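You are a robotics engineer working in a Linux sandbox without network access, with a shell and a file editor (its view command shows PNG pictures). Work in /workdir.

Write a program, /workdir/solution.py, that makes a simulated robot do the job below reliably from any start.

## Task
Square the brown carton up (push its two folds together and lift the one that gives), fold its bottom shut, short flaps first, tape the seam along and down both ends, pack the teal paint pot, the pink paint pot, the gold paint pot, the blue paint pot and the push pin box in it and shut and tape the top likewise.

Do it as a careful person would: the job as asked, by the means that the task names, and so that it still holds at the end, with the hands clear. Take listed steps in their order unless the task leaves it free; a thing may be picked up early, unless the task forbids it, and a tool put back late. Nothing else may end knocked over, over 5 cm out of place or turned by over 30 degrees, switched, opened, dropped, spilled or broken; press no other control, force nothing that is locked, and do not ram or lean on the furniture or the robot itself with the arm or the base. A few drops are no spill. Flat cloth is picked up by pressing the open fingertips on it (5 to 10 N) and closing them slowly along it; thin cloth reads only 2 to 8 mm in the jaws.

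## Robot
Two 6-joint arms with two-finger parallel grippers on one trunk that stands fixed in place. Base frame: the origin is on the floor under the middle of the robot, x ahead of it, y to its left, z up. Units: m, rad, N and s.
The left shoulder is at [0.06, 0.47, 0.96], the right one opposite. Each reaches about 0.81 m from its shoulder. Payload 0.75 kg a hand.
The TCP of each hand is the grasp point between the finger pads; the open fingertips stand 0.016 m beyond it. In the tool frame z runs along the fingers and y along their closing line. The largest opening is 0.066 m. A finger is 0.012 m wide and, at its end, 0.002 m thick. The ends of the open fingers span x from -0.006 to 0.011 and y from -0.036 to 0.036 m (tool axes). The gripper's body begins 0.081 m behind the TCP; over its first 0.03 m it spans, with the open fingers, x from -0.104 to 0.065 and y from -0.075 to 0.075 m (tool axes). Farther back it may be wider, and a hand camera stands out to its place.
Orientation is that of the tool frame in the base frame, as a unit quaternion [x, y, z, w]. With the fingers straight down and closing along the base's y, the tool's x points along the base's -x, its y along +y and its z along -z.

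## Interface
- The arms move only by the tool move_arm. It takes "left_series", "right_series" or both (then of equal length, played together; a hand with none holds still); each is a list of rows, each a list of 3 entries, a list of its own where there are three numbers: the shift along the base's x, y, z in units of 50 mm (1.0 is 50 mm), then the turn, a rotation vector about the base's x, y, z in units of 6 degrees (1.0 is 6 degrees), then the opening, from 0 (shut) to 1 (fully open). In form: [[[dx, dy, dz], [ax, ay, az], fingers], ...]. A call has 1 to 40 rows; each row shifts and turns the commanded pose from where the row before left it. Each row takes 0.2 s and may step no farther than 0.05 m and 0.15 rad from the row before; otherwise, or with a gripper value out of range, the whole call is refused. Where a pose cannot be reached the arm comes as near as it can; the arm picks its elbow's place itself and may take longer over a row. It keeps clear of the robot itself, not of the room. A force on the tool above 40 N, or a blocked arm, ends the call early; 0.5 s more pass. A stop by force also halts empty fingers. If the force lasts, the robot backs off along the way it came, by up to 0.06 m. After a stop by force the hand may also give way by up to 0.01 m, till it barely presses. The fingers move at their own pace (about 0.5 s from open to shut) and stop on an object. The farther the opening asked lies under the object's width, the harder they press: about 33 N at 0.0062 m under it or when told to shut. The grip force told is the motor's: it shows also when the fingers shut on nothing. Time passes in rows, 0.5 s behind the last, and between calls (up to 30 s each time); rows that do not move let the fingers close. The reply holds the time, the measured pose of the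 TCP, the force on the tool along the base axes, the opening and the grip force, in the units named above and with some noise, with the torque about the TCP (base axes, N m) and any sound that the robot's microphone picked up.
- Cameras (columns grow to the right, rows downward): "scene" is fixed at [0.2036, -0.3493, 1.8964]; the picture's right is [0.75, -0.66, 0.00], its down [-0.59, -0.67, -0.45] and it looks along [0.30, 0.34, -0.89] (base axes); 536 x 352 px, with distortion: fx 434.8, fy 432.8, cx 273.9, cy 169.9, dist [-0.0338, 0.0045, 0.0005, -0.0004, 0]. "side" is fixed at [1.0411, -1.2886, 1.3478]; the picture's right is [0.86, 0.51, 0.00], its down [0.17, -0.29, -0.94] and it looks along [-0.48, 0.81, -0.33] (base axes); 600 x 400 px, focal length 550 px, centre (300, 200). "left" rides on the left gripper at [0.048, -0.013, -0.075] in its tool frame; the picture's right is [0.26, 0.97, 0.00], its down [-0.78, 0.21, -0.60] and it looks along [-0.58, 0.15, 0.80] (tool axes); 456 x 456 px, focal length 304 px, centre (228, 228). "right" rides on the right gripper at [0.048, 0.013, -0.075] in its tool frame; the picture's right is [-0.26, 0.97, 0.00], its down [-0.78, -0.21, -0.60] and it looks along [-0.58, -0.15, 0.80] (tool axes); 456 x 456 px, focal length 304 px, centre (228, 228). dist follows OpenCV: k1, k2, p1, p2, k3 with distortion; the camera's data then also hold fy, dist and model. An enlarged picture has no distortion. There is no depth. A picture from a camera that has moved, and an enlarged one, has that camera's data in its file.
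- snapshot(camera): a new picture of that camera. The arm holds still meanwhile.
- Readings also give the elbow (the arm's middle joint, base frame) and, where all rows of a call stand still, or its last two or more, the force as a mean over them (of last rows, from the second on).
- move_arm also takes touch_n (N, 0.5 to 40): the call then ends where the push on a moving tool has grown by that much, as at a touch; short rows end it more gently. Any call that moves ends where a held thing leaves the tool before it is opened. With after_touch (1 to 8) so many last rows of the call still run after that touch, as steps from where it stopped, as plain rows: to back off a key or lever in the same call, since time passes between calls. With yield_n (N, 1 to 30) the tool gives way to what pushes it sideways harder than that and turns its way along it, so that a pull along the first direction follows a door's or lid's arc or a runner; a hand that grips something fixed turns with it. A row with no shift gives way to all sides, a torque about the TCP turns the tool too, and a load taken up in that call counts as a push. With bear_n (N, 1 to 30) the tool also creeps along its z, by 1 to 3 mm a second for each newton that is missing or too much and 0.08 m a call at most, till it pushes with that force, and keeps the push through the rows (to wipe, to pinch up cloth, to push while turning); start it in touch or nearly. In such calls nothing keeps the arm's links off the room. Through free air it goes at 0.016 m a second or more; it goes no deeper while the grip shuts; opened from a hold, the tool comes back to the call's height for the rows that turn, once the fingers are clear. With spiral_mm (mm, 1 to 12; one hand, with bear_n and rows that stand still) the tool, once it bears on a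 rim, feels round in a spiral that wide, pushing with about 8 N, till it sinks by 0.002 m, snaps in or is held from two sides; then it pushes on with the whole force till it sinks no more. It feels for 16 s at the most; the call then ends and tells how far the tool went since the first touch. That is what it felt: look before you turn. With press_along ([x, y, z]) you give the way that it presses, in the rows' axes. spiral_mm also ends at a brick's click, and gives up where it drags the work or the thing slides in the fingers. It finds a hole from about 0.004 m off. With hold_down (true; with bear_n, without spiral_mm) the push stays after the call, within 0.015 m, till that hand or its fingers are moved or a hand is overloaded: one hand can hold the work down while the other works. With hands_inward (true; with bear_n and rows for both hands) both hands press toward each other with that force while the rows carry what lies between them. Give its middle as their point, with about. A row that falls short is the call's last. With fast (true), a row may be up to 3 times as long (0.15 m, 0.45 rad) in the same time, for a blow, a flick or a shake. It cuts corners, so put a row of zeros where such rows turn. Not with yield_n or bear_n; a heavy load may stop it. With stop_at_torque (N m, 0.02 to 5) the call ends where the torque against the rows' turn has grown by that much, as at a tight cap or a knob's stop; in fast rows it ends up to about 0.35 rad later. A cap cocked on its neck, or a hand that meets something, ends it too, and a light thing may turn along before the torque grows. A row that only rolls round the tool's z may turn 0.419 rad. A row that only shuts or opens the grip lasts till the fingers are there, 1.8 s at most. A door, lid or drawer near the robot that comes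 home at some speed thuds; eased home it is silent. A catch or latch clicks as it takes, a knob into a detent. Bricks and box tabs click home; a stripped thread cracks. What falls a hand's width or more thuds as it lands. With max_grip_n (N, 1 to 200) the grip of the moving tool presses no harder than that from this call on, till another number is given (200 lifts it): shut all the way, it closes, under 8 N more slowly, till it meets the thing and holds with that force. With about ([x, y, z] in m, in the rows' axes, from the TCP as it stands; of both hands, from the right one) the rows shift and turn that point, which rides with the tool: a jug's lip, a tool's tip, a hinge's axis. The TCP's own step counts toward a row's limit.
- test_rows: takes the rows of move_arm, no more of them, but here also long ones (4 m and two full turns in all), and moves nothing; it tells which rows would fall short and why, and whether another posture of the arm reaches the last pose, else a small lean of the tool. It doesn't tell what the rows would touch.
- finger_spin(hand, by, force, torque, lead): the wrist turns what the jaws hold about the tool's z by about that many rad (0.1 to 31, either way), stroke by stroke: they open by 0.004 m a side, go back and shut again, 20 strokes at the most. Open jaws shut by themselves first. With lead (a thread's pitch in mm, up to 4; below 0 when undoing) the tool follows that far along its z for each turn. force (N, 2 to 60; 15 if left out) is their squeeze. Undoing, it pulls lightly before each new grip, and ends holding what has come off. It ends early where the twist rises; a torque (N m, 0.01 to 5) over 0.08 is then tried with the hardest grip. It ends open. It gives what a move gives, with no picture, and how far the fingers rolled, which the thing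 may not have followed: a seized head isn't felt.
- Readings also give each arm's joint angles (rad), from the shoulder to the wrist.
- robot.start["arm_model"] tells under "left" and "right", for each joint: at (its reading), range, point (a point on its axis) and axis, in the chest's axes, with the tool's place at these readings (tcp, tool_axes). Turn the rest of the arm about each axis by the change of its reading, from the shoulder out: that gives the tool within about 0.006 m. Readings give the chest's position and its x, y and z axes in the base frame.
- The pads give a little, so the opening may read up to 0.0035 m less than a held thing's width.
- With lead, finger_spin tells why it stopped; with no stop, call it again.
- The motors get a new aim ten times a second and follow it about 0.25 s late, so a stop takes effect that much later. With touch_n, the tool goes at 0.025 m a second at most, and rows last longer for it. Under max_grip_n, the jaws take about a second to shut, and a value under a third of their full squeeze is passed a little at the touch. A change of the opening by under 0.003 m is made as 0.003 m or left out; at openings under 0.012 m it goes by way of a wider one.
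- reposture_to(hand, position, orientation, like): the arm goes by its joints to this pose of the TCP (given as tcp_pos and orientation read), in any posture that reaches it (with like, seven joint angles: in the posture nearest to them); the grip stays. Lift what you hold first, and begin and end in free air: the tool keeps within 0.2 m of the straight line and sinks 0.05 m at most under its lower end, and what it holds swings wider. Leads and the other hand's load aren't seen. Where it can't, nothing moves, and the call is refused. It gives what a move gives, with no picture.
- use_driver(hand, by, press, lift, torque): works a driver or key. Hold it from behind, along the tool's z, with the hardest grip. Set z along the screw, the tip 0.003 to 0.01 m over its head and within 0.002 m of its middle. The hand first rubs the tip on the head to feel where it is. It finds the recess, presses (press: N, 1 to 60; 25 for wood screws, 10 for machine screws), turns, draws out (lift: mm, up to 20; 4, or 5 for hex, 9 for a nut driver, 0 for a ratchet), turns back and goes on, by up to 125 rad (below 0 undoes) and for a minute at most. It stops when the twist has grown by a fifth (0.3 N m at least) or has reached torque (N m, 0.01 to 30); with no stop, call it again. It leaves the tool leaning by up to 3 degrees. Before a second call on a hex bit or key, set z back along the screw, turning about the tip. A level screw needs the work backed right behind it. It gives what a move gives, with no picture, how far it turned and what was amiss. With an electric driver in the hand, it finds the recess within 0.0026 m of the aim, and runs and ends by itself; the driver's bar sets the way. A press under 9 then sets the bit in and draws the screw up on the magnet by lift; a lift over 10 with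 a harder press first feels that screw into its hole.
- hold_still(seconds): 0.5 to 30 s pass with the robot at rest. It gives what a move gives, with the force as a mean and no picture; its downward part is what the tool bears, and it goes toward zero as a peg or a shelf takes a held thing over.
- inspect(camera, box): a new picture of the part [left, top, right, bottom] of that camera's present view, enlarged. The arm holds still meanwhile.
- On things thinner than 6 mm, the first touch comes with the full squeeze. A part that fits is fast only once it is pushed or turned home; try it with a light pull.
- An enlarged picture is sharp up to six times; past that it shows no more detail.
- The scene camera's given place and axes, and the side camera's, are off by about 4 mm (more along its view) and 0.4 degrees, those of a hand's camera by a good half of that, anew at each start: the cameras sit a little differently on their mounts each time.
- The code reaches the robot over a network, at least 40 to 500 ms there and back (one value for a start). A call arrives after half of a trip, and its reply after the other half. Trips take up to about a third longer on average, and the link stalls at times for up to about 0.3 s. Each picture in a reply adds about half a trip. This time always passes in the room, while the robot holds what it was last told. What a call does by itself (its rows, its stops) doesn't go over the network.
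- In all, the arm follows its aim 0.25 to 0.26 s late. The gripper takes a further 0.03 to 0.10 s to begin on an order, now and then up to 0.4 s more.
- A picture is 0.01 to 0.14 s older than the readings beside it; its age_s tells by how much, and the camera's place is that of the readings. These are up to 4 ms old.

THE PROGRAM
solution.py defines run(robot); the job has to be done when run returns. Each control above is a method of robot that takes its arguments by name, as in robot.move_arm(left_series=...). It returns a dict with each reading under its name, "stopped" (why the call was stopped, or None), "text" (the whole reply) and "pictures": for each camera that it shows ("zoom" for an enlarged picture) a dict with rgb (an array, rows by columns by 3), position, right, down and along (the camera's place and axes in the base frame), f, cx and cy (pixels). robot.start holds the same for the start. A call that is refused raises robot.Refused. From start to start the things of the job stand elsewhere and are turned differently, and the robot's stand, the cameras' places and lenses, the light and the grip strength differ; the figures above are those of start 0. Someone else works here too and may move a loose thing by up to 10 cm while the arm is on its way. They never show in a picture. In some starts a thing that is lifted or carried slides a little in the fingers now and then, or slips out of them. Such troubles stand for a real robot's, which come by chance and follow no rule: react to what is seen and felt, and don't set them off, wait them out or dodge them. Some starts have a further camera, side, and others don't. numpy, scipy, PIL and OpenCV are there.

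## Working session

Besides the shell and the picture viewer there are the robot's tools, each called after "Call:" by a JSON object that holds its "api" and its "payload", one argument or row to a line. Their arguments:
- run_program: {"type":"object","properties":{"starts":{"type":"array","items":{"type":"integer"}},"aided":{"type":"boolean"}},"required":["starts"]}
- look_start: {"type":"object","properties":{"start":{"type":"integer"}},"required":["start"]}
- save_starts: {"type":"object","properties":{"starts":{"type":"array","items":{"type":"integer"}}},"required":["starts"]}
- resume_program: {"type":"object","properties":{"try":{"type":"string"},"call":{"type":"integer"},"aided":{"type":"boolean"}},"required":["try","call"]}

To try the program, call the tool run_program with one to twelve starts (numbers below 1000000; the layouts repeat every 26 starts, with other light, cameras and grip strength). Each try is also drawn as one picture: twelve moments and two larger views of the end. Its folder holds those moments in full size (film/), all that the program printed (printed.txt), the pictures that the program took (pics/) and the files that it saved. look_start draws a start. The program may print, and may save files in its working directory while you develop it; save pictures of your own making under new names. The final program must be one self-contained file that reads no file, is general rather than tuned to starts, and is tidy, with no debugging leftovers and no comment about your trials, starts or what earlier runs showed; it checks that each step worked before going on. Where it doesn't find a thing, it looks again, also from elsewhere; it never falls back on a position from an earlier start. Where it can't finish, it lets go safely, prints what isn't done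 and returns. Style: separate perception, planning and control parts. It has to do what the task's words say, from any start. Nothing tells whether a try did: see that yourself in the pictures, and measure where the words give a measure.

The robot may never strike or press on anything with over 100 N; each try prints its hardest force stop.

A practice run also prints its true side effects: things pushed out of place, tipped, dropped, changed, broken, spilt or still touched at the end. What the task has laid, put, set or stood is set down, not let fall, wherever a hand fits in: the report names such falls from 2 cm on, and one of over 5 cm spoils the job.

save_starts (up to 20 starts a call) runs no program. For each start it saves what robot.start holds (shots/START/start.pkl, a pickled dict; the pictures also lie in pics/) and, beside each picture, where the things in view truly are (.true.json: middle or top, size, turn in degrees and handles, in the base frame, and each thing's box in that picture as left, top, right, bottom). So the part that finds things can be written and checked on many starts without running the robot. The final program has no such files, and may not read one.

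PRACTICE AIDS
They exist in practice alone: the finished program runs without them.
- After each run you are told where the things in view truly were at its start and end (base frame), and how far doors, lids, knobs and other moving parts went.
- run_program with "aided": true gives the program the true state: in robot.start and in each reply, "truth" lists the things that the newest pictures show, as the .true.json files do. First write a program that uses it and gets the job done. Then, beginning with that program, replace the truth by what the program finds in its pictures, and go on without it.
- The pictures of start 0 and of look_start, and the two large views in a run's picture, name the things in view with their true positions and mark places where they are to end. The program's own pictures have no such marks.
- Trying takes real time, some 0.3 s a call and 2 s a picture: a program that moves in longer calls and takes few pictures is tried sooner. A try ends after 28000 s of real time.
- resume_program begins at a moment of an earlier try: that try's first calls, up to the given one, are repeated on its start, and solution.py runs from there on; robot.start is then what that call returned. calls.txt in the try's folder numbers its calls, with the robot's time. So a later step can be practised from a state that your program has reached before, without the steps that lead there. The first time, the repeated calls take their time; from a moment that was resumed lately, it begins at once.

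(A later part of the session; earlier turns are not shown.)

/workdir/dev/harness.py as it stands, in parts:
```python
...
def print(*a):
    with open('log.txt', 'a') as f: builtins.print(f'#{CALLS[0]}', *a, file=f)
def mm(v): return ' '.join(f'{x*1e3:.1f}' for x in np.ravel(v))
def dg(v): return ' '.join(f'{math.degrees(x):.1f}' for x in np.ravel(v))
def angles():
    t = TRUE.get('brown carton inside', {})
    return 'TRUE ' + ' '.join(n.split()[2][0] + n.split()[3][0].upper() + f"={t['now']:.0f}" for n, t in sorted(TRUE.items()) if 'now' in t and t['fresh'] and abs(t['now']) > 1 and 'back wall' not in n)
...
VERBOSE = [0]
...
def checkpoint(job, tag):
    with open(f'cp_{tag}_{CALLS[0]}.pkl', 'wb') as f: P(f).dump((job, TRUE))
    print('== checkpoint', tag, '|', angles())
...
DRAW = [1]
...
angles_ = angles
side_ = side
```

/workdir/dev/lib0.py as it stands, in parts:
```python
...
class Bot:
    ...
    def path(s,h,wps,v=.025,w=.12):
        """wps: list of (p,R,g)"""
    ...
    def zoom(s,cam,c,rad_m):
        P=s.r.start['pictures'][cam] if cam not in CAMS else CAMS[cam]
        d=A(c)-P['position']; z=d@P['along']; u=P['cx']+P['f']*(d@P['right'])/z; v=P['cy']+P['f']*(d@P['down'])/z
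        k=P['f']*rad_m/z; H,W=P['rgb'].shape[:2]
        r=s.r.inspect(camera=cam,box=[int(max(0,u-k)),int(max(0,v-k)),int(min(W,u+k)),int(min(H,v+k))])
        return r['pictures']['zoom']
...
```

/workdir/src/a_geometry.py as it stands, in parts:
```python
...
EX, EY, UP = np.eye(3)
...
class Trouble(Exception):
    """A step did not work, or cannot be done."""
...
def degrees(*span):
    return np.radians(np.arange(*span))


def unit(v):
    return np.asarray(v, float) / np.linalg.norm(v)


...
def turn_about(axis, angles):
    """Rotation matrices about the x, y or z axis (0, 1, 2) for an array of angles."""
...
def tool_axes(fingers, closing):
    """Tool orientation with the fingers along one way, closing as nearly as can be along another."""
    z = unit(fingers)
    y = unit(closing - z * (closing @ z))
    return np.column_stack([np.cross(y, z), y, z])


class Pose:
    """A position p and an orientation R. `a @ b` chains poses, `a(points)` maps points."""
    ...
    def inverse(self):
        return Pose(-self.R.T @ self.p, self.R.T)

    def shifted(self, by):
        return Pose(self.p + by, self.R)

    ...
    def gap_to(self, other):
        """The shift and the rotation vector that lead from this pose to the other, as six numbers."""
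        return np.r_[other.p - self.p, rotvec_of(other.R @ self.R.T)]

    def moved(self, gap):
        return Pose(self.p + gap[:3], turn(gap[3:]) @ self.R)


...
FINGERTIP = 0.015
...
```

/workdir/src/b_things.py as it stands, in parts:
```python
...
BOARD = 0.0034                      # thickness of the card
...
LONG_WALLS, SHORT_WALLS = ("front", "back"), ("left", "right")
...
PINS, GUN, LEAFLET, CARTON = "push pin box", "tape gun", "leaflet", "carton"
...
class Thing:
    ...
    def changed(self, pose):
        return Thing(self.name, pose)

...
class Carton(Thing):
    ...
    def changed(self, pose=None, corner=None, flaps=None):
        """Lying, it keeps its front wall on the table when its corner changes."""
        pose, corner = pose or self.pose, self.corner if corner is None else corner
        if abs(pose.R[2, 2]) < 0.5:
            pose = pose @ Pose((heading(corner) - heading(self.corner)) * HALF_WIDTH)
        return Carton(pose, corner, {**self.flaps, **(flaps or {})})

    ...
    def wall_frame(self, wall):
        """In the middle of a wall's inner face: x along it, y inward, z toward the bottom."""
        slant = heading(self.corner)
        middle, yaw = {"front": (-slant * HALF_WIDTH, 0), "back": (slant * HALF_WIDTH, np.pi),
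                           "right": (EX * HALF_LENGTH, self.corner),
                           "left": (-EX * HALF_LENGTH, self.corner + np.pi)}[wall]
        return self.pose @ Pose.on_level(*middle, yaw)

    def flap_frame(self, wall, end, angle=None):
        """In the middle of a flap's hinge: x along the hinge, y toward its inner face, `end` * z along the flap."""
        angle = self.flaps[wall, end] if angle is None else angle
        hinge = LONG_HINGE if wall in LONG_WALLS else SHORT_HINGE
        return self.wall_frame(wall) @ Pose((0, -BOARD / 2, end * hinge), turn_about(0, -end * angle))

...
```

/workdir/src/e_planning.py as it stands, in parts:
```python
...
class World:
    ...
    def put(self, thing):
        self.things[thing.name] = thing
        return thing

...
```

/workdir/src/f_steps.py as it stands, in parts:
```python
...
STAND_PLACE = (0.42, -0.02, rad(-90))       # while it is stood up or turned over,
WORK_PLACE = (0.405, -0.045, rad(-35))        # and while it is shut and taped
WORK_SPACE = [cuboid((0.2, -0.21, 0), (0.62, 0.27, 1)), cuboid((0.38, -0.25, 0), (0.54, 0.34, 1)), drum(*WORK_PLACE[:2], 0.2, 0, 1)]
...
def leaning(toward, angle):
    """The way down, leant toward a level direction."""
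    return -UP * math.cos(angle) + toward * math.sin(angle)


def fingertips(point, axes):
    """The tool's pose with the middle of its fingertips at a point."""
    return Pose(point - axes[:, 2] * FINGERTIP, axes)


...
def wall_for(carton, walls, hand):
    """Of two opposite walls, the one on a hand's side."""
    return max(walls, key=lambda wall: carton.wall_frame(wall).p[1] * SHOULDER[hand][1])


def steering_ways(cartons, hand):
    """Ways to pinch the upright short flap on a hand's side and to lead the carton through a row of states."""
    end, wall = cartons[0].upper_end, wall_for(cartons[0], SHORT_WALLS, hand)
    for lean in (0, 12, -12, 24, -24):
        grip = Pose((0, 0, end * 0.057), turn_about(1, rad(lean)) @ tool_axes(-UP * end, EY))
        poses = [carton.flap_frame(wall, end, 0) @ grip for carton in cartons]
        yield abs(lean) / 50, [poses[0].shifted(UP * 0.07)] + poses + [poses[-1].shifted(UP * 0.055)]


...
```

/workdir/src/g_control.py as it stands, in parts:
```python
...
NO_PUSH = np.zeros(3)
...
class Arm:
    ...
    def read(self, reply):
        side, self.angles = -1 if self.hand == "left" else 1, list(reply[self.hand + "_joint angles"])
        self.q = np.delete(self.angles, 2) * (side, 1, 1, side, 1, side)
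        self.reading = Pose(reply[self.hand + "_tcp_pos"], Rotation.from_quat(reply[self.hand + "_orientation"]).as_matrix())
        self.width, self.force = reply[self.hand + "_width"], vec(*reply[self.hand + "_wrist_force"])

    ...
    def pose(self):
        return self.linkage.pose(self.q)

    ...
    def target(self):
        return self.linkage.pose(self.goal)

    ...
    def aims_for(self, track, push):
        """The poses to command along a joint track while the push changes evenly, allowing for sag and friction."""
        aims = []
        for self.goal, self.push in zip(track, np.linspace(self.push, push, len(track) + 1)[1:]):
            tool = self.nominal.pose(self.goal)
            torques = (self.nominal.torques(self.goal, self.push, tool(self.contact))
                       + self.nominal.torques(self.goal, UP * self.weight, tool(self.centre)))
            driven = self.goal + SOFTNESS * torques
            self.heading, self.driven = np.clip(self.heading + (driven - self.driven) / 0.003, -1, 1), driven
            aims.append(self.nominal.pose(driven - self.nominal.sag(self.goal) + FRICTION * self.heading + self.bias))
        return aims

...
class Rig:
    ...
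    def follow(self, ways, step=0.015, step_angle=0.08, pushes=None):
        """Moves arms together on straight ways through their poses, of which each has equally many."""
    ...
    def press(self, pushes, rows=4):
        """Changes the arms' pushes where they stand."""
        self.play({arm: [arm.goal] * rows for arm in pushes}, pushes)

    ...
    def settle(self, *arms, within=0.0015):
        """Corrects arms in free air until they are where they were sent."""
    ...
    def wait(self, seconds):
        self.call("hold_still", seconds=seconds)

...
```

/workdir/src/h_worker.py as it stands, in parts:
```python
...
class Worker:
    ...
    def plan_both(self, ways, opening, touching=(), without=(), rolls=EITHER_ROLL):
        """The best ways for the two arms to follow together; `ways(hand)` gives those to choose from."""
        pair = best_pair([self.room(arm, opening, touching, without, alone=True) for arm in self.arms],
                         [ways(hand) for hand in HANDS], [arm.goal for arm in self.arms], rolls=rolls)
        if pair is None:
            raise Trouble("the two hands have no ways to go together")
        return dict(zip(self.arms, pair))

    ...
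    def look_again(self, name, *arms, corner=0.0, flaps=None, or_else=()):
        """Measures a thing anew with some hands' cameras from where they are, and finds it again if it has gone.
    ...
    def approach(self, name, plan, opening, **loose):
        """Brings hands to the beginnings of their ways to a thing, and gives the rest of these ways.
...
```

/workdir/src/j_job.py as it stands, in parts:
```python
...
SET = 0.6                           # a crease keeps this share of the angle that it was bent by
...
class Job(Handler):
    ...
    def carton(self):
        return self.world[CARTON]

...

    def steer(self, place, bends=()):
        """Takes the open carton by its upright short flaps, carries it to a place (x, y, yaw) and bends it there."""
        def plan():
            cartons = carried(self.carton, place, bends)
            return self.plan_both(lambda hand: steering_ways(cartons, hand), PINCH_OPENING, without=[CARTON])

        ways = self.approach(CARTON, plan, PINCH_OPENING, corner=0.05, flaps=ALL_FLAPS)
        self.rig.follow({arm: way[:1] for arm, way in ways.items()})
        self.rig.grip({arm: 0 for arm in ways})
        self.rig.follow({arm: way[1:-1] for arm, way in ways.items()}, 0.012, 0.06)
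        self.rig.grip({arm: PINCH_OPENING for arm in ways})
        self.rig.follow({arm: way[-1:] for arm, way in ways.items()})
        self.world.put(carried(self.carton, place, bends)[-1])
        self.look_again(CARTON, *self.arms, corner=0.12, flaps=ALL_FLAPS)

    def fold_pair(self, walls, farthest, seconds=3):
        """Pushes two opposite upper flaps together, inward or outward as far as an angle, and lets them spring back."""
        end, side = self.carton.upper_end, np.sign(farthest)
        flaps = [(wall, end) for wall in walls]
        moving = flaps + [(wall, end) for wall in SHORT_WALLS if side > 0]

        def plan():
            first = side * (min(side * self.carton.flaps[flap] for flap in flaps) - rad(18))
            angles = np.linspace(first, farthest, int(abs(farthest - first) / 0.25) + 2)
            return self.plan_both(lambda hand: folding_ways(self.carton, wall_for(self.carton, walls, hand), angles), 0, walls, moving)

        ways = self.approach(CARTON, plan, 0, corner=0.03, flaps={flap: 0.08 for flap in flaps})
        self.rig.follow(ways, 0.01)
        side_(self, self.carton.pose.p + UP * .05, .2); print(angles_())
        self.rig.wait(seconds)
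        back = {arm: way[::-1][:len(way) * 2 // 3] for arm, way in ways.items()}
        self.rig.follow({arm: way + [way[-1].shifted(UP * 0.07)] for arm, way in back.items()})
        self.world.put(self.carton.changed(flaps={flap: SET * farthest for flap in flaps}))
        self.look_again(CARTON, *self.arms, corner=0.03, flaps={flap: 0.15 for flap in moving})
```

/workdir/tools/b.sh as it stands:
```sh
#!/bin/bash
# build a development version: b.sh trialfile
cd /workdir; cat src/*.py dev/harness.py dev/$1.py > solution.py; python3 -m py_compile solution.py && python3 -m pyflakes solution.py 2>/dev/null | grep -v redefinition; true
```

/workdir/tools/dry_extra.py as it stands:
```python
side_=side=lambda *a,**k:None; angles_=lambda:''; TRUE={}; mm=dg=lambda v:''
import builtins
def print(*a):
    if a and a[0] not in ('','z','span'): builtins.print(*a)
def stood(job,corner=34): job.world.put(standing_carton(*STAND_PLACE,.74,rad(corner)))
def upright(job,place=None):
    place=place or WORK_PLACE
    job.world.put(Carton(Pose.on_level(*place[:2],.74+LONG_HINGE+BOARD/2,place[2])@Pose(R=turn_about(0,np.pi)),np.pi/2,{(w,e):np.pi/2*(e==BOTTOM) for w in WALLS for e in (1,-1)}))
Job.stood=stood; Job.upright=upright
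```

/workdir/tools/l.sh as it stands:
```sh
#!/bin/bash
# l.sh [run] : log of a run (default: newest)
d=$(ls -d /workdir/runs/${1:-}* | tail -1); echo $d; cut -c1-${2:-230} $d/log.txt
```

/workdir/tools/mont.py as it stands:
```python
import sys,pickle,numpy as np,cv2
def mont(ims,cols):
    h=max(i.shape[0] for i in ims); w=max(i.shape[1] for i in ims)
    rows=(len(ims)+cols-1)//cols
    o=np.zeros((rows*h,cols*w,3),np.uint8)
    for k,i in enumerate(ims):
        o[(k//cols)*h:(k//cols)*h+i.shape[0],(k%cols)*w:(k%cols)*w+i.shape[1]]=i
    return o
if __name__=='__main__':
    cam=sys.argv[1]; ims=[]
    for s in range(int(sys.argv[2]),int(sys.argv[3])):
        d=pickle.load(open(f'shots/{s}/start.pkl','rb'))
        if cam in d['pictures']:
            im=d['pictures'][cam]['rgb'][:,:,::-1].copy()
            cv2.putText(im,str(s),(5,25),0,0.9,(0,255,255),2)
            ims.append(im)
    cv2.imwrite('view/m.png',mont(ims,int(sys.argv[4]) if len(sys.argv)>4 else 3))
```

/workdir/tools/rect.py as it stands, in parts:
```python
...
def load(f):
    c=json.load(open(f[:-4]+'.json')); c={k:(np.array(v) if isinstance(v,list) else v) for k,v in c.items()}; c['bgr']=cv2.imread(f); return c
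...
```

```bash
cd /workdir; python3 - <<'EOF'
s=open('src/f_steps.py').read()
i=s.index('def steering_ways')
s=s[:i]+'''def steering_ways(cartons, wall):
    """Ways to pinch a wall's upper flap and to lead the carton through a row of states."""
    end = cartons[0].upper_end
    for lean, aside in itertools.product((0, 12, -12, 24, -24), (0, -0.04, 0.04) if wall in LONG_WALLS else (0,)):
        grip = Pose((aside, 0, end * 0.057), turn_about(1, rad(lean)) @ tool_axes(-UP * end, EY))
        poses = [carton.flap_frame(wall, end, 0) @ grip for carton in cartons]
        yield abs(lean) / 50 + abs(aside) * 5, [poses[0].shifted(UP * 0.07)] + poses + [poses[-1].shifted(UP * 0.055)]


def folding_ways(carton, wall, angles):
    """Ways for shut fingertips to push an upper flap through some angles, inward or outward; they begin above it."""
    end, side = carton.upper_end, np.sign(angles[-1] - angles[0])
    leans, lever = ((24, 10, 40), 0.042) if side > 0 else ((12, 0), 0.055)
    along, inward = carton.flap_frame(wall, end, 0).R.T[:2]
    flaps = [carton.flap_frame(wall, end, angle) for angle in angles]
    for lean, skew, roll in itertools.product(leans, (0, -8, 8, -16, 16, -28, 28), degrees(0, 180, 22.5)):
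        poses = []
        for angle, flap in zip(angles, flaps):
            fingers = unit(leaning(inward, min(rad(lean), rad(160) - angle)) + along * math.tan(rad(skew)))
            axes = tool_axes(fingers, along) @ turn_about(2, roll)
            stand_off = BOARD / 2 + np.abs(flap.R[:, 1] @ axes) @ (0.006, 0.002, 0)
            poses.append(fingertips(flap((0, -side * stand_off, end * lever)), axes))
        yield abs(lean - leans[0]) / 60 + abs(skew) / 70, [poses[0].shifted(UP * 0.06)] + poses
'''
s=s.replace("""WORK_PLACE = (0.405, -0.045, rad(-35))        # and while it is shut and taped""","""FOLD_PLACE = (0.405, -0.02, rad(-58))       # while its first flaps are folded,
WORK_PLACE = (0.41, -0.05, rad(-35))        # and while it is shut and taped""")
open('src/f_steps.py','w').write(s)
s=open('src/j_job.py').read()
s=s.replace('''    def steer(self, place, bends=()):
        """Takes the open carton by its upright short flaps, carries it to a place (x, y, yaw) and bends it there."""''','''    def steer(self, walls, place, bends=()):
        """Takes the carton by two opposite upright flaps, bends it to some corner angles and carries it to a place."""''')
s=s.replace("steering_ways(cartons, hand)","steering_ways(cartons, wall_for(cartons[-1], walls, hand))")
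s=s.replace("- rad(18))","- rad(24))")
s=s.replace('''        self.rig.follow(ways, 0.01)
        side_''','''        self.rig.follow(ways, 0.01)
        print(angles_())
        self.rig.settle(*ways)
        side_''')
s=s.replace("flaps={flap: 0.15 for flap in moving}","flaps={flap: 0.25 for flap in moving}")
open('src/j_job.py','w').write(s)
EOF
OMP_NUM_THREADS=1 python3 tools/dry2.py 4,8 _make_room _stood 'steer(SHORT_WALLS,FOLD_PLACE,np.radians((151,90)))' 'fold_pair(SHORT_WALLS,rad(148))' 'steer(LONG_WALLS,WORK_PLACE)' 'fold_pair(LONG_WALLS,rad(90))' _park _upright  'fold_pair(LONG_WALLS,rad(-40))' 'fold_pair(SHORT_WALLS,rad(-40))' 'fold_pair(SHORT_WALLS,rad(125))' 'fold_pair(LONG_WALLS,rad(90))'
cat > dev/t6.py <<'EOF'
RESUME=('081_start4','stood')
def trial(job):
    DRAW[0]=1
    job.steer(SHORT_WALLS,FOLD_PLACE,np.radians((151,90))); checkpoint(job,'square'); VERBOSE[0]=1
    job.fold_pair(SHORT_WALLS,rad(148)); checkpoint(job,'short'); VERBOSE[0]=0
    job.steer(LONG_WALLS,WORK_PLACE); checkpoint(job,'steered'); VERBOSE[0]=1
    job.fold_pair(LONG_WALLS,rad(90)); checkpoint(job,'long')
EOF
tools/b.sh t6
```

```text
 4 | steer(SHO 0s calls 8 ml 0.37 mr 0.37 | fold_pair 5s calls 5 ml 0.43 mr 0.25 | steer(LON 0s calls 8 ml 0.58 mr 0.19 | fold_pair 1s calls 5 ml 0.25 mr 0.52 | fold_pair 1s calls 5 ml 0.43 mr 0.62 | fold_pair 1s calls 5 ml 0.45 arms 14 mr 0.30 | fold_pair 2s calls 5 ml 0.42 mr 0.30 | fold_pair 1s calls 5 ml 0.29 mr 0.25
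 8 | steer(SHO 0s calls 8 ml 0.32 mr 0.37 | fold_pair 5s calls 5 ml 0.43 mr 0.25 | steer(LON 0s calls 8 ml 0.58 mr 0.19 | fold_pair 1s calls 5 ml 0.25 mr 0.52 | fold_pair 1s calls 5 ml 0.43 mr 0.62 | fold_pair 1s calls 5 ml 0.45 arms 14 mr 0.30 | fold_pair 2s calls 5 ml 0.42 mr 0.30 | fold_pair 1s calls 5 ml 0.29 mr 0.25
```

Call:
{"api": "resume_program", "payload": {
  "try": "081_start4",
  "call": 120,
  "aided": true
}}

```text
start 4: the program ran to its end; ended at 483 s after 74 calls; force stops 0; side effects: none; picture: runs/086_start4/film.png
truly, at the start (base frame, m): brown carton middle [0.463, 0.092, 0.742], turned -93.0 degrees; teal paint pot middle [0.59, 0.215, 0.76], turned -79.0 degrees; brown carton inside top [0.421, 0.095, 0.818], turned -93.0 degrees; pink paint pot middle [0.61, 0.322, 0.76], turned -102.0 degrees; gold paint pot middle [0.499, -0.312, 0.76], turned -84.0 degrees; blue paint pot middle [0.743, -0.344, 0.76], turned -105.0 degrees; push pin box middle [0.463, 0.29, 0.757], turned -90.0 degrees; brown carton left bottom flap middle [0.382, 0.127, 0.748], turned to 0.0 degrees (shut 90.0, open 0.0); brown carton back bottom flap middle [0.369, -0.053, 0.751], turned to 0.0 degrees (shut 90.0, open 0.0); brown carton front bottom flap middle [0.377, 0.097, 0.742], turned to 0.0 degrees (shut 90.0, open 0.0); brown carton left wall middle [0.464, 0.123, 0.748], turned to 2.0 degrees (shut 90.0, open 0.0); brown carton back wall middle [0.455, -0.057, 0.751], turned to 178.0 degrees (shut 90.0, open 0.0); brown carton left top flap middle [0.547, 0.118, 0.748], turned to 0.0 degrees (shut 90.0, open 0.0); brown carton front top flap middle [0.549, 0.088, 0.742], turned to 0.0 degrees (shut 90.0, open 0.0); brown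 carton back top flap middle [0.542, -0.062, 0.751], turned to 0.0 degrees (shut 90.0, open 0.0)
truly, at the end (base frame, m): brown carton middle [0.331, -0.166, 0.864], turned -30.0 degrees; teal paint pot middle [0.331, 0.354, 0.76], turned -79.0 degrees; brown carton inside top [0.369, -0.1, 0.906], turned -30.0 degrees; pink paint pot middle [0.61, 0.322, 0.76], turned -102.0 degrees; gold paint pot middle [0.499, -0.312, 0.76], turned -84.0 degrees; blue paint pot middle [0.743, -0.344, 0.76], turned -105.0 degrees; push pin box middle [0.454, 0.403, 0.757], turned -55.0 degrees; red tape gun middle [0.505, -0.478, 0.769], turned 4.0 degrees
truly, parts that move: brown carton left bottom flap turns from 90 (shut) to 0 (open) degrees: 0 at the start, -1 to 140.2 on the way, 87.8 at the end; brown carton back bottom flap turns from 90 (shut) to 0 (open) degrees: 0 at the start, -6.7 to 18.8 on the way, 4.8 at the end; brown carton front bottom flap turns from 90 (shut) to 0 (open) degrees: 0 at the start, -1.5 to 90.3 on the way, 52.3 at the end; brown carton left wall turns from 90 (shut) to 0 (open) degrees: 2 at the start, 2 to 134.5 on the way, 89.1 at the end; brown carton back wall turns from 90 (shut) to 0 (open) degrees: 178 at the start, 45.5 to 178 on the way, 90.9 at the end; brown carton left top flap turns from 90 (shut) to 0 (open) degrees: 0 at the start, -1.3 to 0 on the way, -1.2 at the end; brown carton front top flap turns from 90 (shut) to 0 (open) degrees: 0 at the start, 0 to 14.5 on the way, 1.3 at the end; brown carton back top flap turns from 90 (shut) to 0 (open) degrees: 0 at the start, -6.1 to 1.4 on the way, -1.4 at the end
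```

```bash
cd /workdir; tools/l.sh "" 230
```

```text
/workdir/runs/086_start4
#125    measure share 0.78 of 476 EST corner 32.8 bT=2 bB=-8 fT=1 lB=1 rB=2 front 380.8 46.2 863.8 yaw -88.1 | TRUE bB=-7 lT=-1 lW=33 rW=33 front ([0.382, 0.045, 0.864], -89.0, 90)
#137    measure share 0.86 of 498 EST corner 89.9 bT=2 bB=-6 lT=-2 rT=1 rB=2 front 340.1 -60.0 863.8 yaw -58.1 | TRUE bB=-7 lT=-1 lW=90 rW=90 front ([0.339, -0.063, 0.864], -58.0, 90)
#137 == checkpoint square | TRUE bB=-7 lT=-1 lW=90 rW=90
#138       l p 333 87 1028 | off 1.8 -9.7 11.9 | -0.4 9.1 18.8 | push [0. 0. 0.] F [ 4. -6.  1.] w 0.0
#139       l p 329 95 1016 | off -1.6 -1.9 -0.1 | -0.3 0.1 0.2 | push [0. 0. 0.] F [ 5. -6.  2.] w 0.0
#140       r p 477 -134 1017 | off -0.9 0.4 -0.5 | 0.2 0.1 -0.1 | push [0. 0. 0.] F [-11.  -8.  -4.] w 0.0
#143    measure share 0.96 of 475 EST corner 89.9 bT=2 bB=-6 lT=-2 lB=-2 rT=1 front 339.5 -58.9 863.8 yaw -58.5 | TRUE bB=-7 lT=-1 lW=90 rW=90 front ([0.339, -0.063, 0.864], -58.0, 90)
#144       l p 329 96 1015 | off -1.7 -3.0 -0.6 | 0.1 -0.1 0.1 | push [0. 0. 0.] F [ 5. -7.  1.] w 0.0
#144       r p 477 -133 1013 | off -0.5 2.3 -3.4 | 0.1 0.5 -0.2 | push [0. 0. 0.] F [14.  8.  3.] w 0.0
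#145       l p 331 100 1016 | off 0.7 0.1 0.2 | -0.0 -0.1 0.1 | push [0. 0. 0.] F [ 5. -6.  1.] w 0.0
#145       r p 478 -136 1014 | off 0.3 -0.4 -2.6 | -0.3 0.2 -0.3 | push [0. 0. 0.] F [10.  6.  0.] w 0.0
#146       r p 477 -136 1019 | off -0.5 -0.2 2.5 | 0.1 -0.0 0.2 | push [0. 0. 0.] F [-1.  0. -4.] w 0.0
#147       r p 478 -135 1019 | off 0.2 0.8 3.2 | 0.5 -0.4 0.3 | push [0. 0. 0.] F [10.  8.  4.] w 0.0
#148       l p 365 47 900 | off 5.3 -4.8 9.9 | -1.9 -1.1 -0.0 | push [0. 0. 0.] F [-2.  1.  4.] w 0.0
#148       r p 446 -83 900 | off -3.7 7.1 10.8 | 1.4 -0.2 0.3 | push [0. 0. 0.] F [-9. -6.  3.] w 0.0
#148 TRUE bB=-7 fB=-2 lB=137 lT=-1 lW=87 rB=124 rW=87
#149       l p 364 48 899 | off 4.0 -3.6 8.7 | -1.3 -0.8 0.4 | push [0. 0. 0.] F [ 5. -5. 13.] w 0.0
#149       r p 447 -88 889 | off -2.4 2.4 -1.0 | -0.4 -0.0 0.6 | push [0. 0. 0.] F [-6. -3.  3.] w 0.0
#150       l p 363 48 900 | off 3.5 -3.4 9.6 | -1.0 -0.7 0.2 | push [0. 0. 0.] F [ 4. -2. 16.] w 0.0
#150       r p 447 -88 888 | off -3.2 2.2 -1.1 | -0.4 0.1 0.4 | push [0. 0. 0.] F [ 5. 10.  3.] w 0.0
#151       l p 363 49 899 | off 3.1 -2.9 8.9 | -0.9 -0.7 -0.1 | push [0. 0. 0.] F [ 10. -12.  24.] w 0.0
#151       r p 445 -87 889 | off -4.5 2.9 -0.1 | -0.0 0.2 0.6 | push [0. 0. 0.] F [0. 6. 3.] w 0.0
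#152 TRUE bB=-7 fB=-1 lB=140 lT=-1 lW=88 rB=140 rW=88
#154       l p 349 65 999 | off -7.4 7.7 -26.2 | 3.9 2.3 -0.8 | push [0. 0. 0.] F [ 1. -2. -4.] w 0.0
#154       r p 460 -103 1018 | off 7.2 -9.1 -6.6 | -0.9 0.1 -1.1 | push [0. 0. 0.] F [-12.  -7.  -5.] w 0.0
#157    measure share 0.84 of 413 EST corner 87.8 bT=2 bB=-6 lT=-2 lB=86 rT=1 rB=81 front 329.4 -46.3 863.8 yaw -58.3 | TRUE bB=-7 fB=-1 lB=84 lT=-1 lW=87 rB=83 rW=87 front ([0.329, -0.051, 0.864], -58.0, 90)
#157 == checkpoint short | TRUE bB=-7 fB=-1 lB=84 lT=-1 lW=87 rB=83 rW=87
#162    measure share 0.86 of 475 EST corner 87.1 bB=-5 fT=2 lT=-1 lB=85 rB=81 front 328.4 -46.9 863.8 yaw -57.8 | TRUE bB=-7 bT=-1 fB=-1 fT=1 lB=84 lW=87 rB=83 rW=87 front ([0.329, -0.051, 0.864], -58.0, 90)
#172    measure share 0.82 of 459 EST corner 87.3 bB=-5 fT=2 fB=2 lB=85 rB=81 front 366.7 -107.9 863.8 yaw -34.2 | TRUE bB=-6 fT=2 lB=84 lW=87 rB=83 rW=87 front ([0.368, -0.112, 0.864], -34.0, 90)
#172 == checkpoint steered | TRUE bB=-6 fT=2 lB=84 lW=87 rB=83 rW=87
#173       l p 473 38 1023 | off -0.3 -0.9 2.0 | -0.1 -0.3 -0.2 | push [0. 0. 0.] F [ 1. -2.  3.] w 0.0
#174       r p 347 -137 1017 | off -0.8 1.8 -1.4 | 0.1 -0.1 0.0 | push [0. 0. 0.] F [6. 5. 1.] w 0.0
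#177    measure share 0.90 of 480 EST corner 87.2 bB=-6 fT=2 lB=85 rB=81 front 367.2 -107.4 863.8 yaw -34.2 | TRUE bB=-6 fT=2 lB=84 lW=87 rB=83 rW=87 front ([0.368, -0.112, 0.864], -34.0, 90)
#178       l p 473 38 1020 | off -1.6 -2.1 0.2 | -0.0 -0.1 -0.3 | push [0. 0. 0.] F [ 0. -1.  2.] w 0.0
#178       r p 347 -137 1017 | off -1.1 2.1 -0.5 | 0.5 -0.1 -0.2 | push [0. 0. 0.] F [6. 4. 2.] w 0.0
#179       l p 475 40 1020 | off 1.0 0.7 -0.4 | -0.0 0.0 0.1 | push [0. 0. 0.] F [-1. -1.  2.] w 0.0
#179       r p 347 -137 1016 | off -1.4 1.8 -1.2 | 0.4 -0.1 -0.2 | push [0. 0. 0.] F [-2. -0. -3.] w 0.0
#180       r p 348 -139 1020 | off 0.1 0.5 2.3 | 0.1 -0.1 -0.0 | push [0. 0. 0.] F [-1. -1. -4.] w 0.0
#181       r p 349 -139 1020 | off 0.8 -0.1 2.3 | 0.1 -0.1 0.1 | push [0. 0. 0.] F [3. 4. 2.] w 0.0
#182       l p 479 16 946 | off 41.8 31.5 16.0 | -0.6 -2.4 4.6 | push [0. 0. 0.] F [ 7.  6. 10.] w 0.0
#182       r p 391 -86 938 | off 3.8 -3.6 9.2 | -0.1 -0.2 -0.2 | push [0. 0. 0.] F [-2. -5. 11.] w 0.0
#182 TRUE bB=19 bT=-3 fB=68 fT=3 lB=89 lW=89 rB=88 rW=89
#183       l p 465 5 926 | off 27.9 20.5 -4.1 | -0.1 0.0 3.1 | push [0. 0. 0.] F [ 8.  8. 10.] w 0.0
#183       r p 387 -82 928 | off -0.1 -0.1 -1.0 | 0.1 -0.1 -0.4 | push [0. 0. 0.] F [ 0. -1.  9.] w 0.0
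#184       l p 457 -1 925 | off 19.9 14.2 -4.7 | -0.1 0.2 2.3 | push [0. 0. 0.] F [13.  0.  6.] w 0.0
#185       l p 454 -0 925 | off 16.7 14.6 -5.0 | 0.4 0.6 2.0 | push [0. 0. 0.] F [14. -2.  4.] w 0.0
#185       r p 387 -79 927 | off -0.2 2.7 -1.5 | 0.4 -0.4 0.5 | push [0. 0. 0.] F [-8. -8.  7.] w 0.0
#186 TRUE bB=5 bT=-5 fB=90 fT=12 lB=90 lW=89 rB=90 rW=89
#188       l p 433 -3 1026 | off -20.8 -12.5 -10.1 | 0.6 1.9 -2.3 | push [0. 0. 0.] F [-10.  10.  -4.] w 0.0
#188       r p 370 -103 1026 | off 0.0 4.2 -9.5 | -0.3 0.2 0.7 | push [0. 0. 0.] F [ 0.  0. -4.] w 0.0
#191    measure share 0.04 of 428 EST corner 87.5 bB=51 fT=2 fB=51 lB=85 rB=81 front 364.2 -102.6 863.8 yaw -35.5 | TRUE bB=5 bT=-1 fB=52 fT=1 lB=88 lW=89 rB=86 rW=89 front ([0.331, -0.166, 0.864], -30.0, 90)
#191    measure share 0.47 of 378 EST corner 87.7 bB=56 fT=2 fB=48 lB=85 rB=81 front 332.5 -159.3 863.8 yaw -27.7 | TRUE bB=5 bT=-1 fB=52 fT=1 lB=88 lW=89 rB=86 rW=89 front ([0.331, -0.166, 0.864], -30.0, 90)
#192       l p 298 619 1053 | off -2.0 -0.7 2.6 | 0.0 -0.1 -0.2 | push [0. 0. 0.] F [5. 1. 2.] w 0.0
#193       r p 300 -619 1050 | off 0.0 0.6 -0.1 | 0.0 0.3 -0.3 | push [0. 0. 0.] F [ 6. -1.  2.] w 0.0
#194    measure share 0.88 of 132 EST corner 87.6 bB=55 fT=2 fB=48 lB=85 rB=79 front 332.0 -159.1 863.8 yaw -28.3 | TRUE  front ([0.331, -0.166, 0.864], -30.0, 90)
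#194 == checkpoint long | TRUE 
#194 end, cpu 11.2 TRUE 
```

```bash
cd /workdir; python3 - <<'EOF'
import sys,glob; sys.path.insert(0,'tools')
from mont import mont
import cv2,json
d='runs/086_start4/'
fs=[f for f in sorted(glob.glob(d+'pics/*zoom.png')) if json.load(open(f[:-3]+'json')).get('camera','')!='x']
print([f.split('/')[-1] for f in fs])
ims=[cv2.resize(cv2.imread(f),(440,440)) for f in [fs[3],fs[4],fs[-4],fs[-3],fs[-2],fs[-1]]]
cv2.imwrite('view/m.png',mont(ims,3))
EOF
```

```text
['154_zoom.png', '159_zoom.png', '173_zoom.png', '180_zoom.png', '190_zoom.png', '195_zoom.png', '201_zoom.png', '212_zoom.png', '217_zoom.png', '227_zoom.png', '232_zoom.png', '236_zoom.png']
```

View /workdir/view/m.png

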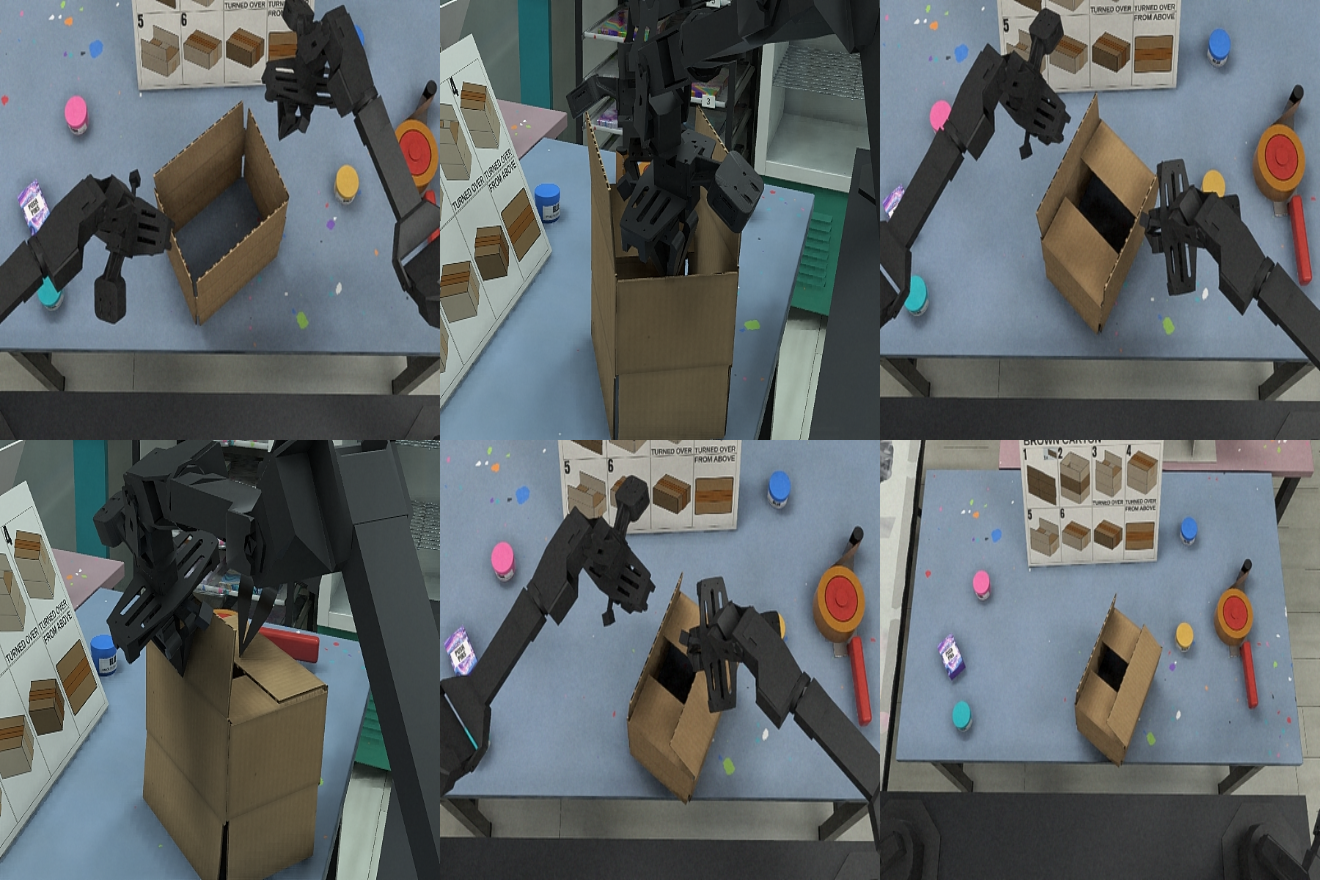

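```bash
cd /workdir; python3 - <<'EOF'
s=open('src/f_steps.py').read()
i=s.index('def folding_ways')
s=s[:i]+'''def folding_ways(carton, wall, angles):
    """Ways for shut fingertips to push an upper flap through some angles, inward or outward; they begin above it.

    The first half right angle inward is pushed level, so that a flap that sticks is never pushed near its hinge.
    """
    end, side = carton.upper_end, np.sign(angles[-1] - angles[0])
    leans = (26, 12, 40) if side > 0 else (12, 0)
    levers = np.interp(angles, np.radians((-40, 0, 22, 45, 90, 140)), (0.062, 0.046, 0.049, 0.064, 0.05, 0.042))
    along, inward = carton.flap_frame(wall, end, 0).R.T[:2]
    flaps = [carton.flap_frame(wall, end, angle) for angle in angles]
    for lean, skew, roll in itertools.product(leans, (0, -8, 8, -16, 16, -28, 28), degrees(0, 180, 22.5)):
        poses = []
        for angle, flap, lever in zip(angles, flaps, levers):
            fingers = unit(leaning(inward, min(rad(lean), rad(156) - angle)) + along * math.tan(rad(skew)))
            axes = tool_axes(fingers, along) @ turn_about(2, roll)
            stand_off = BOARD / 2 + np.abs(flap.R[:, 1] @ axes) @ (0.006, 0.002, 0)
            poses.append(fingertips(flap((0, -side * stand_off, end * lever)), axes))
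        yield abs(lean - leans[0]) / 60 + abs(skew) / 70, [poses[0].shifted(UP * 0.06)] + poses
'''
open('src/f_steps.py','w').write(s)

s=open('src/g_control.py').read()
s=s.replace('''        """The poses to command along a joint track while the push changes evenly, allowing for sag and friction."""
        aims = []
        for self.goal, self.push in zip(track, np.linspace(self.push, push, len(track) + 1)[1:]):''','''        """The poses to command along a joint track, allowing for sag and friction.

        Meanwhile the push changes evenly to the one given, or through a row of them.
        """
        aims, knots = [], np.vstack([self.push, push])
        shares = np.linspace(0, len(knots) - 1, len(track) + 1)[1:]
        for self.goal, self.push in zip(track, np.column_stack([np.interp(shares, range(len(knots)), k) for k in knots.T])):''')
open('src/g_control.py','w').write(s)

s=open('src/j_job.py').read()
i=s.index('    def fold_pair')
s=s[:i]+'''    def fold_pair(self, walls, farthest):
        """Pushes two opposite upper flaps together, inward or outward as far as an angle, and lets them spring back."""
        end, side = self.carton.upper_end, np.sign(farthest)
        flaps = {arm: (wall_for(self.carton, walls, arm.hand), end) for arm in self.arms}
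        moving = list(flaps.values()) + [(wall, end) for wall in SHORT_WALLS if side > 0]
        first = side * (min(side * self.carton.flaps[flap] for flap in flaps.values()) - rad(22))
        angles = np.linspace(first, farthest, int(abs(farthest - first) / 0.25) + 2)
        ways = self.approach(CARTON, lambda: self.plan_both(
            lambda hand: folding_ways(self.carton, wall_for(self.carton, walls, hand), angles), 0, walls, moving),
            0, corner=0.03, flaps={flap: 0.1 for flap in moving})
        pushes = {arm: [self.carton.flap_frame(*flap, angle).R[:, 1] * side * np.interp(side * angle, (0, 0.6, 2.4), (0, 2, 4.5))
                        for angle in angles] for arm, flap in flaps.items()}
        self.rig.follow({arm: way[:1] for arm, way in ways.items()}, 0.012)
        half = max(np.sum(angles < rad(52)), 2)
        self.rig.follow({arm: way[1:half] for arm, way in ways.items()}, 0.006, pushes={arm: pushes[arm][1:half] for arm in ways})
        print(angles_())
        if half < len(angles):
            inward = {arm: self.carton.wall_frame(flap[0]).R[:, 1] for arm, flap in flaps.items()}
            for extra in (4, 7, 10, None):
                if sum((arm.target.p - arm.pose.p) @ inward[arm] for arm in ways) < 0.018:
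                    break
                if extra is None:
                    raise Trouble("the flaps jam")
                self.rig.press({arm: inward[arm] * extra for arm in ways})
                print(angles_())
            self.rig.follow({arm: way[half:] for arm, way in ways.items()}, 0.008, pushes={arm: pushes[arm][half:] for arm in ways})
        side_(self, self.carton.pose.p + UP * .05, .2); print(angles_())
        self.rig.wait(1)
        back = {arm: way[::-1][:len(way) * 2 // 3] for arm, way in ways.items()}
        self.rig.follow({arm: way + [way[-1].shifted(UP * 0.07)] for arm, way in back.items()}, pushes={arm: [NO_PUSH] * 3 for arm in ways})
        self.world.put(self.carton.changed(flaps={flap: SET * farthest for flap in flaps.values()}))
        self.look_again(CARTON, *self.arms, corner=0.03, flaps={flap: 0.25 for flap in moving})
'''
open('src/j_job.py','w').write(s)
EOF
OMP_NUM_THREADS=1 python3 tools/dry2.py 4 _make_room _stood 'steer(SHORT_WALLS,FOLD_PLACE,np.radians((151,90)))' 'fold_pair(SHORT_WALLS,rad(142))' 'steer(LONG_WALLS,WORK_PLACE)' 'fold_pair(LONG_WALLS,rad(90))' _park _upright  'fold_pair(LONG_WALLS,rad(-40))' 'fold_pair(SHORT_WALLS,rad(-40))' 'fold_pair(SHORT_WALLS,rad(125))' 'fold_pair(LONG_WALLS,rad(90))'
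cat > dev/t6.py <<'EOF'
RESUME=('086_start4','square')
def trial(job):
    DRAW[0]=1
    job.fold_pair(SHORT_WALLS,rad(142)); checkpoint(job,'short'); VERBOSE[0]=0
    job.steer(LONG_WALLS,WORK_PLACE); checkpoint(job,'steered'); VERBOSE[0]=1
    job.fold_pair(LONG_WALLS,rad(90)); checkpoint(job,'long')
EOF
tools/b.sh t6
```

```text
 4 | steer(SHO 0s calls 8 ml 0.37 mr 0.37 | fold_pair 4s calls 7 ml 0.39 mr 0.18 | steer(LON 0s calls 8 ml 0.58 mr 0.19 | fold_pair 1s calls 7 ml 0.25 mr 0.46 | fold_pair 1s calls 6 ml 0.43 mr 0.63 | fold_pair 1s calls 6 ml 0.47 arms -0 mr 0.33 | fold_pair 2s calls 7 ml 0.39 mr 0.22 | fold_pair 1s calls 7 ml 0.27 mr 0.30
```

Call:
{"api": "resume_program", "payload": {
  "try": "086_start4",
  "call": 137,
  "aided": true
}}

```text
start 4: the program ran to its end; ended at 390 s after 13 calls; force stops 1, the hardest at 40 N; side effects: kit carton back bottom is still touched; kit carton right bottom is still touched; kit carton left bottom is still touched; picture: runs/087_start4/film.png
truly, at the start (base frame, m): brown carton middle [0.463, 0.092, 0.742], turned -93.0 degrees; teal paint pot middle [0.59, 0.215, 0.76], turned -79.0 degrees; brown carton inside top [0.421, 0.095, 0.818], turned -93.0 degrees; pink paint pot middle [0.61, 0.322, 0.76], turned -102.0 degrees; gold paint pot middle [0.499, -0.312, 0.76], turned -84.0 degrees; blue paint pot middle [0.743, -0.344, 0.76], turned -105.0 degrees; push pin box middle [0.463, 0.29, 0.757], turned -90.0 degrees; brown carton left bottom flap middle [0.382, 0.127, 0.748], turned to 0.0 degrees (shut 90.0, open 0.0); brown carton back bottom flap middle [0.369, -0.053, 0.751], turned to 0.0 degrees (shut 90.0, open 0.0); brown carton front bottom flap middle [0.377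, 0.097, 0.742], turned to 0.0 degrees (shut 90.0, open 0.0); brown carton left wall middle [0.464, 0.123, 0.748], turned to 2.0 degrees (shut 90.0, open 0.0); brown carton back wall middle [0.455, -0.057, 0.751], turned to 178.0 degrees (shut 90.0, open 0.0); brown carton left top flap middle [0.547, 0.118, 0.748], turned to 0.0 degrees (shut 90.0, open 0.0); brown carton front top flap middle [0.549, 0.088, 0.742], turned to 0.0 degrees (shut 90.0, open 0.0); brown carton back top flap middle [0.542, -0.062, 0.751], turned to 0.0 degrees (shut 90.0, open 0.0)
truly, at the end (base frame, m): brown carton middle [0.315, -0.064, 0.864], turned -37.0 degrees; teal paint pot middle [0.331, 0.354, 0.76], turned -79.0 degrees; brown carton inside top [0.361, -0.003, 0.906], turned -37.0 degrees; pink paint pot middle [0.61, 0.322, 0.76], turned -102.0 degrees; gold paint pot middle [0.499, -0.312, 0.76], turned -84.0 degrees; blue paint pot middle [0.743, -0.344, 0.76], turned -105.0 degrees; push pin box middle [0.454, 0.403, 0.757], turned -55.0 degrees; brown carton right bottom flap middle [0.464, -0.081, 0.936], turned to 44.3 degrees (shut 90.0, open 0.0); brown carton left bottom flap middle [0.307, 0.016, 0.946], turned to 13.4 degrees (shut 90.0, open 0.0); brown carton back bottom flap middle [0.477, 0.003, 0.939], turned to -44.5 degrees (shut 90.0, open 0.0); brown carton right wall middle [0.472, -0.107, 0.864], turned to 53.6 degrees (shut 90.0, open 0.0); brown carton left wall middle [0.304, 0.024, 0.864], turned to 53.6 degrees (shut 90.0, open 0.0); brown carton back wall middle [0.461, -0.019, 0.864], turned to 126.4 degrees (shut 90.0, open 0.0); brown carton front bottom flap middle [0.312, -0.067, 0.951], turned to -6.2 degrees (shut 90.0, open 0.0);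 brown carton left top flap middle [0.303, 0.025, 0.782], turned to -1.2 degrees (shut 90.0, open 0.0); brown carton back top flap middle [0.459, -0.021, 0.778], turned to 3.6 degrees (shut 90.0, open 0.0)
truly, parts that move: brown carton left bottom flap turns from 90 (shut) to 0 (open) degrees: 0 at the start, -1 to 22.1 on the way, 13.4 at the end; brown carton back bottom flap turns from 90 (shut) to 0 (open) degrees: 0 at the start, -44.7 to 0 on the way, -44.5 at the end; brown carton front bottom flap turns from 90 (shut) to 0 (open) degrees: 0 at the start, -9.7 to 0.4 on the way, -6.2 at the end; brown carton left wall turns from 90 (shut) to 0 (open) degrees: 2 at the start, 2 to 134.5 on the way, 53.6 at the end; brown carton back wall turns from 90 (shut) to 0 (open) degrees: 178 at the start, 45.5 to 178 on the way, 126.4 at the end; brown carton left top flap turns from 90 (shut) to 0 (open) degrees: 0 at the start, -1.3 to 0 on the way, -1.2 at the end; brown carton front top flap turns from 90 (shut) to 0 (open) degrees: 0 at the start, 0 to 0 on the way, 0 at the end; brown carton back top flap turns from 90 (shut) to 0 (open) degrees: 0 at the start, 0 to 3.7 on the way, 3.6 at the end
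```

```bash
cd /workdir; tools/l.sh "" 200
```

```text
/workdir/runs/087_start4
#143    measure share 0.94 of 497 EST corner 90.0 bT=2 bB=-6 lT=-2 lB=-2 rT=1 front 339.7 -58.3 863.8 yaw -58.8 | TRUE bB=-7 lT=-1 lW=90 rW=90 front ([0.339, -0.063, 0.864], -58.0, 90)
#147 TRUE bB=-18 fB=-10 lB=22 lT=-1 lW=60 rB=35 rW=60
#148     move_arm [] stopped in row 13 (right hand): the force on the tool passed its limit at 40 N (the readings are from after the stop); the commanded pose is now the measured one
#150 Traceback (most recent call last):
  File "solution.py", line 1723, in run
    try: trial(job)
         ~~~~~^^^^^
  File "solution.py", line 1731, in trial
    job.fold_pair(SHORT_WALLS,rad(142)); checkpoint(job,'short'); VERBOSE[0]=0
    ~~~~~~~~~~~~~^^^^^^^^^^^^^^^^^^^^^^
  File "solution.py", line 1636, in fold_pair
    self.rig.follow({arm: way[half:] for arm, way in ways.items()}, 0.008, pushes={arm: pushes[arm][half:] for arm in ways})
    ~~~~~~~~~~~~~~~^^^^^^^^^^^^^^^^^^^^^^^^^^^^^^^^^^^^^^^^^^^^^^^^^^^^^^^^^^^^^^^^^^^^^^^^^^^^^^^^^^^^^^^^^^^^^^^^^^^^^^^^^
  File "solution.py", line 1183, in follow
    self.play(tracks, pushes)
    ~~~~~~~~~^^^^^^^^^^^^^^^^
  File "solution.py", line 1168, in play
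    raise Blocked(reply["stopped"] or short[0])
<run_path>.Blocked: stopped in row 13 (right hand): the force on the tool passed its limit at 40 N (the readings are from after the stop); the commanded pose is now the measured one

#150 end, cpu 4.7 TRUE bB=-44 bT=4 fB=-6 lB=13 lT=-1 lW=54 rB=45 rW=54
```

```bash
cd /workdir; cat > dev/t6.py <<'EOF'
RESUME=('086_start4','square')
def trial(job):
    DRAW[0]=0; self=job; walls=SHORT_WALLS; end=1
    flaps = {arm: (wall_for(self.carton, walls, arm.hand), end) for arm in self.arms}
    angles_l=np.linspace(rad(-22),rad(142),13)
    ways = self.approach(CARTON, lambda: self.plan_both(lambda hand: folding_ways(self.carton, wall_for(self.carton, walls, hand), angles_l), 0, walls, list(flaps.values())),0, corner=0.03)
    B=job.carton.pose.R
    for a,w in ways.items(): print(a.hand,'z',(w[2].R[:,2]@B).round(2),'y',(w[2].R[:,1]@B).round(2))
    self.rig.follow({arm: way[:1] for arm, way in ways.items()}, 0.012)
    for i in range(1,6):
      for k in (.5,1):
        self.rig.follow({arm: [way[i-1].moved(way[i-1].gap_to(way[i])*k)] for arm, way in ways.items()}, 0.004)
        t=TRUE['brown carton']
        print(dg(angles_l[i-1]+k*(angles_l[1]-angles_l[0])),*[f'{a.hand[0]} tip {mm(job.carton.pose.inverse()(a.pose(UP*FINGERTIP)))} lag {mm((a.pose.p-a.target.p)@B)} |' for a in job.arms],angles(),t['centre'],t['yaw'])
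      if i in (2,3,5): side(job,job.carton.pose.p+UP*.05,.17,'scene'); side(job,job.carton.pose.p+UP*.05,.17)
EOF
tools/b.sh t6
```

```text
(no output)
```

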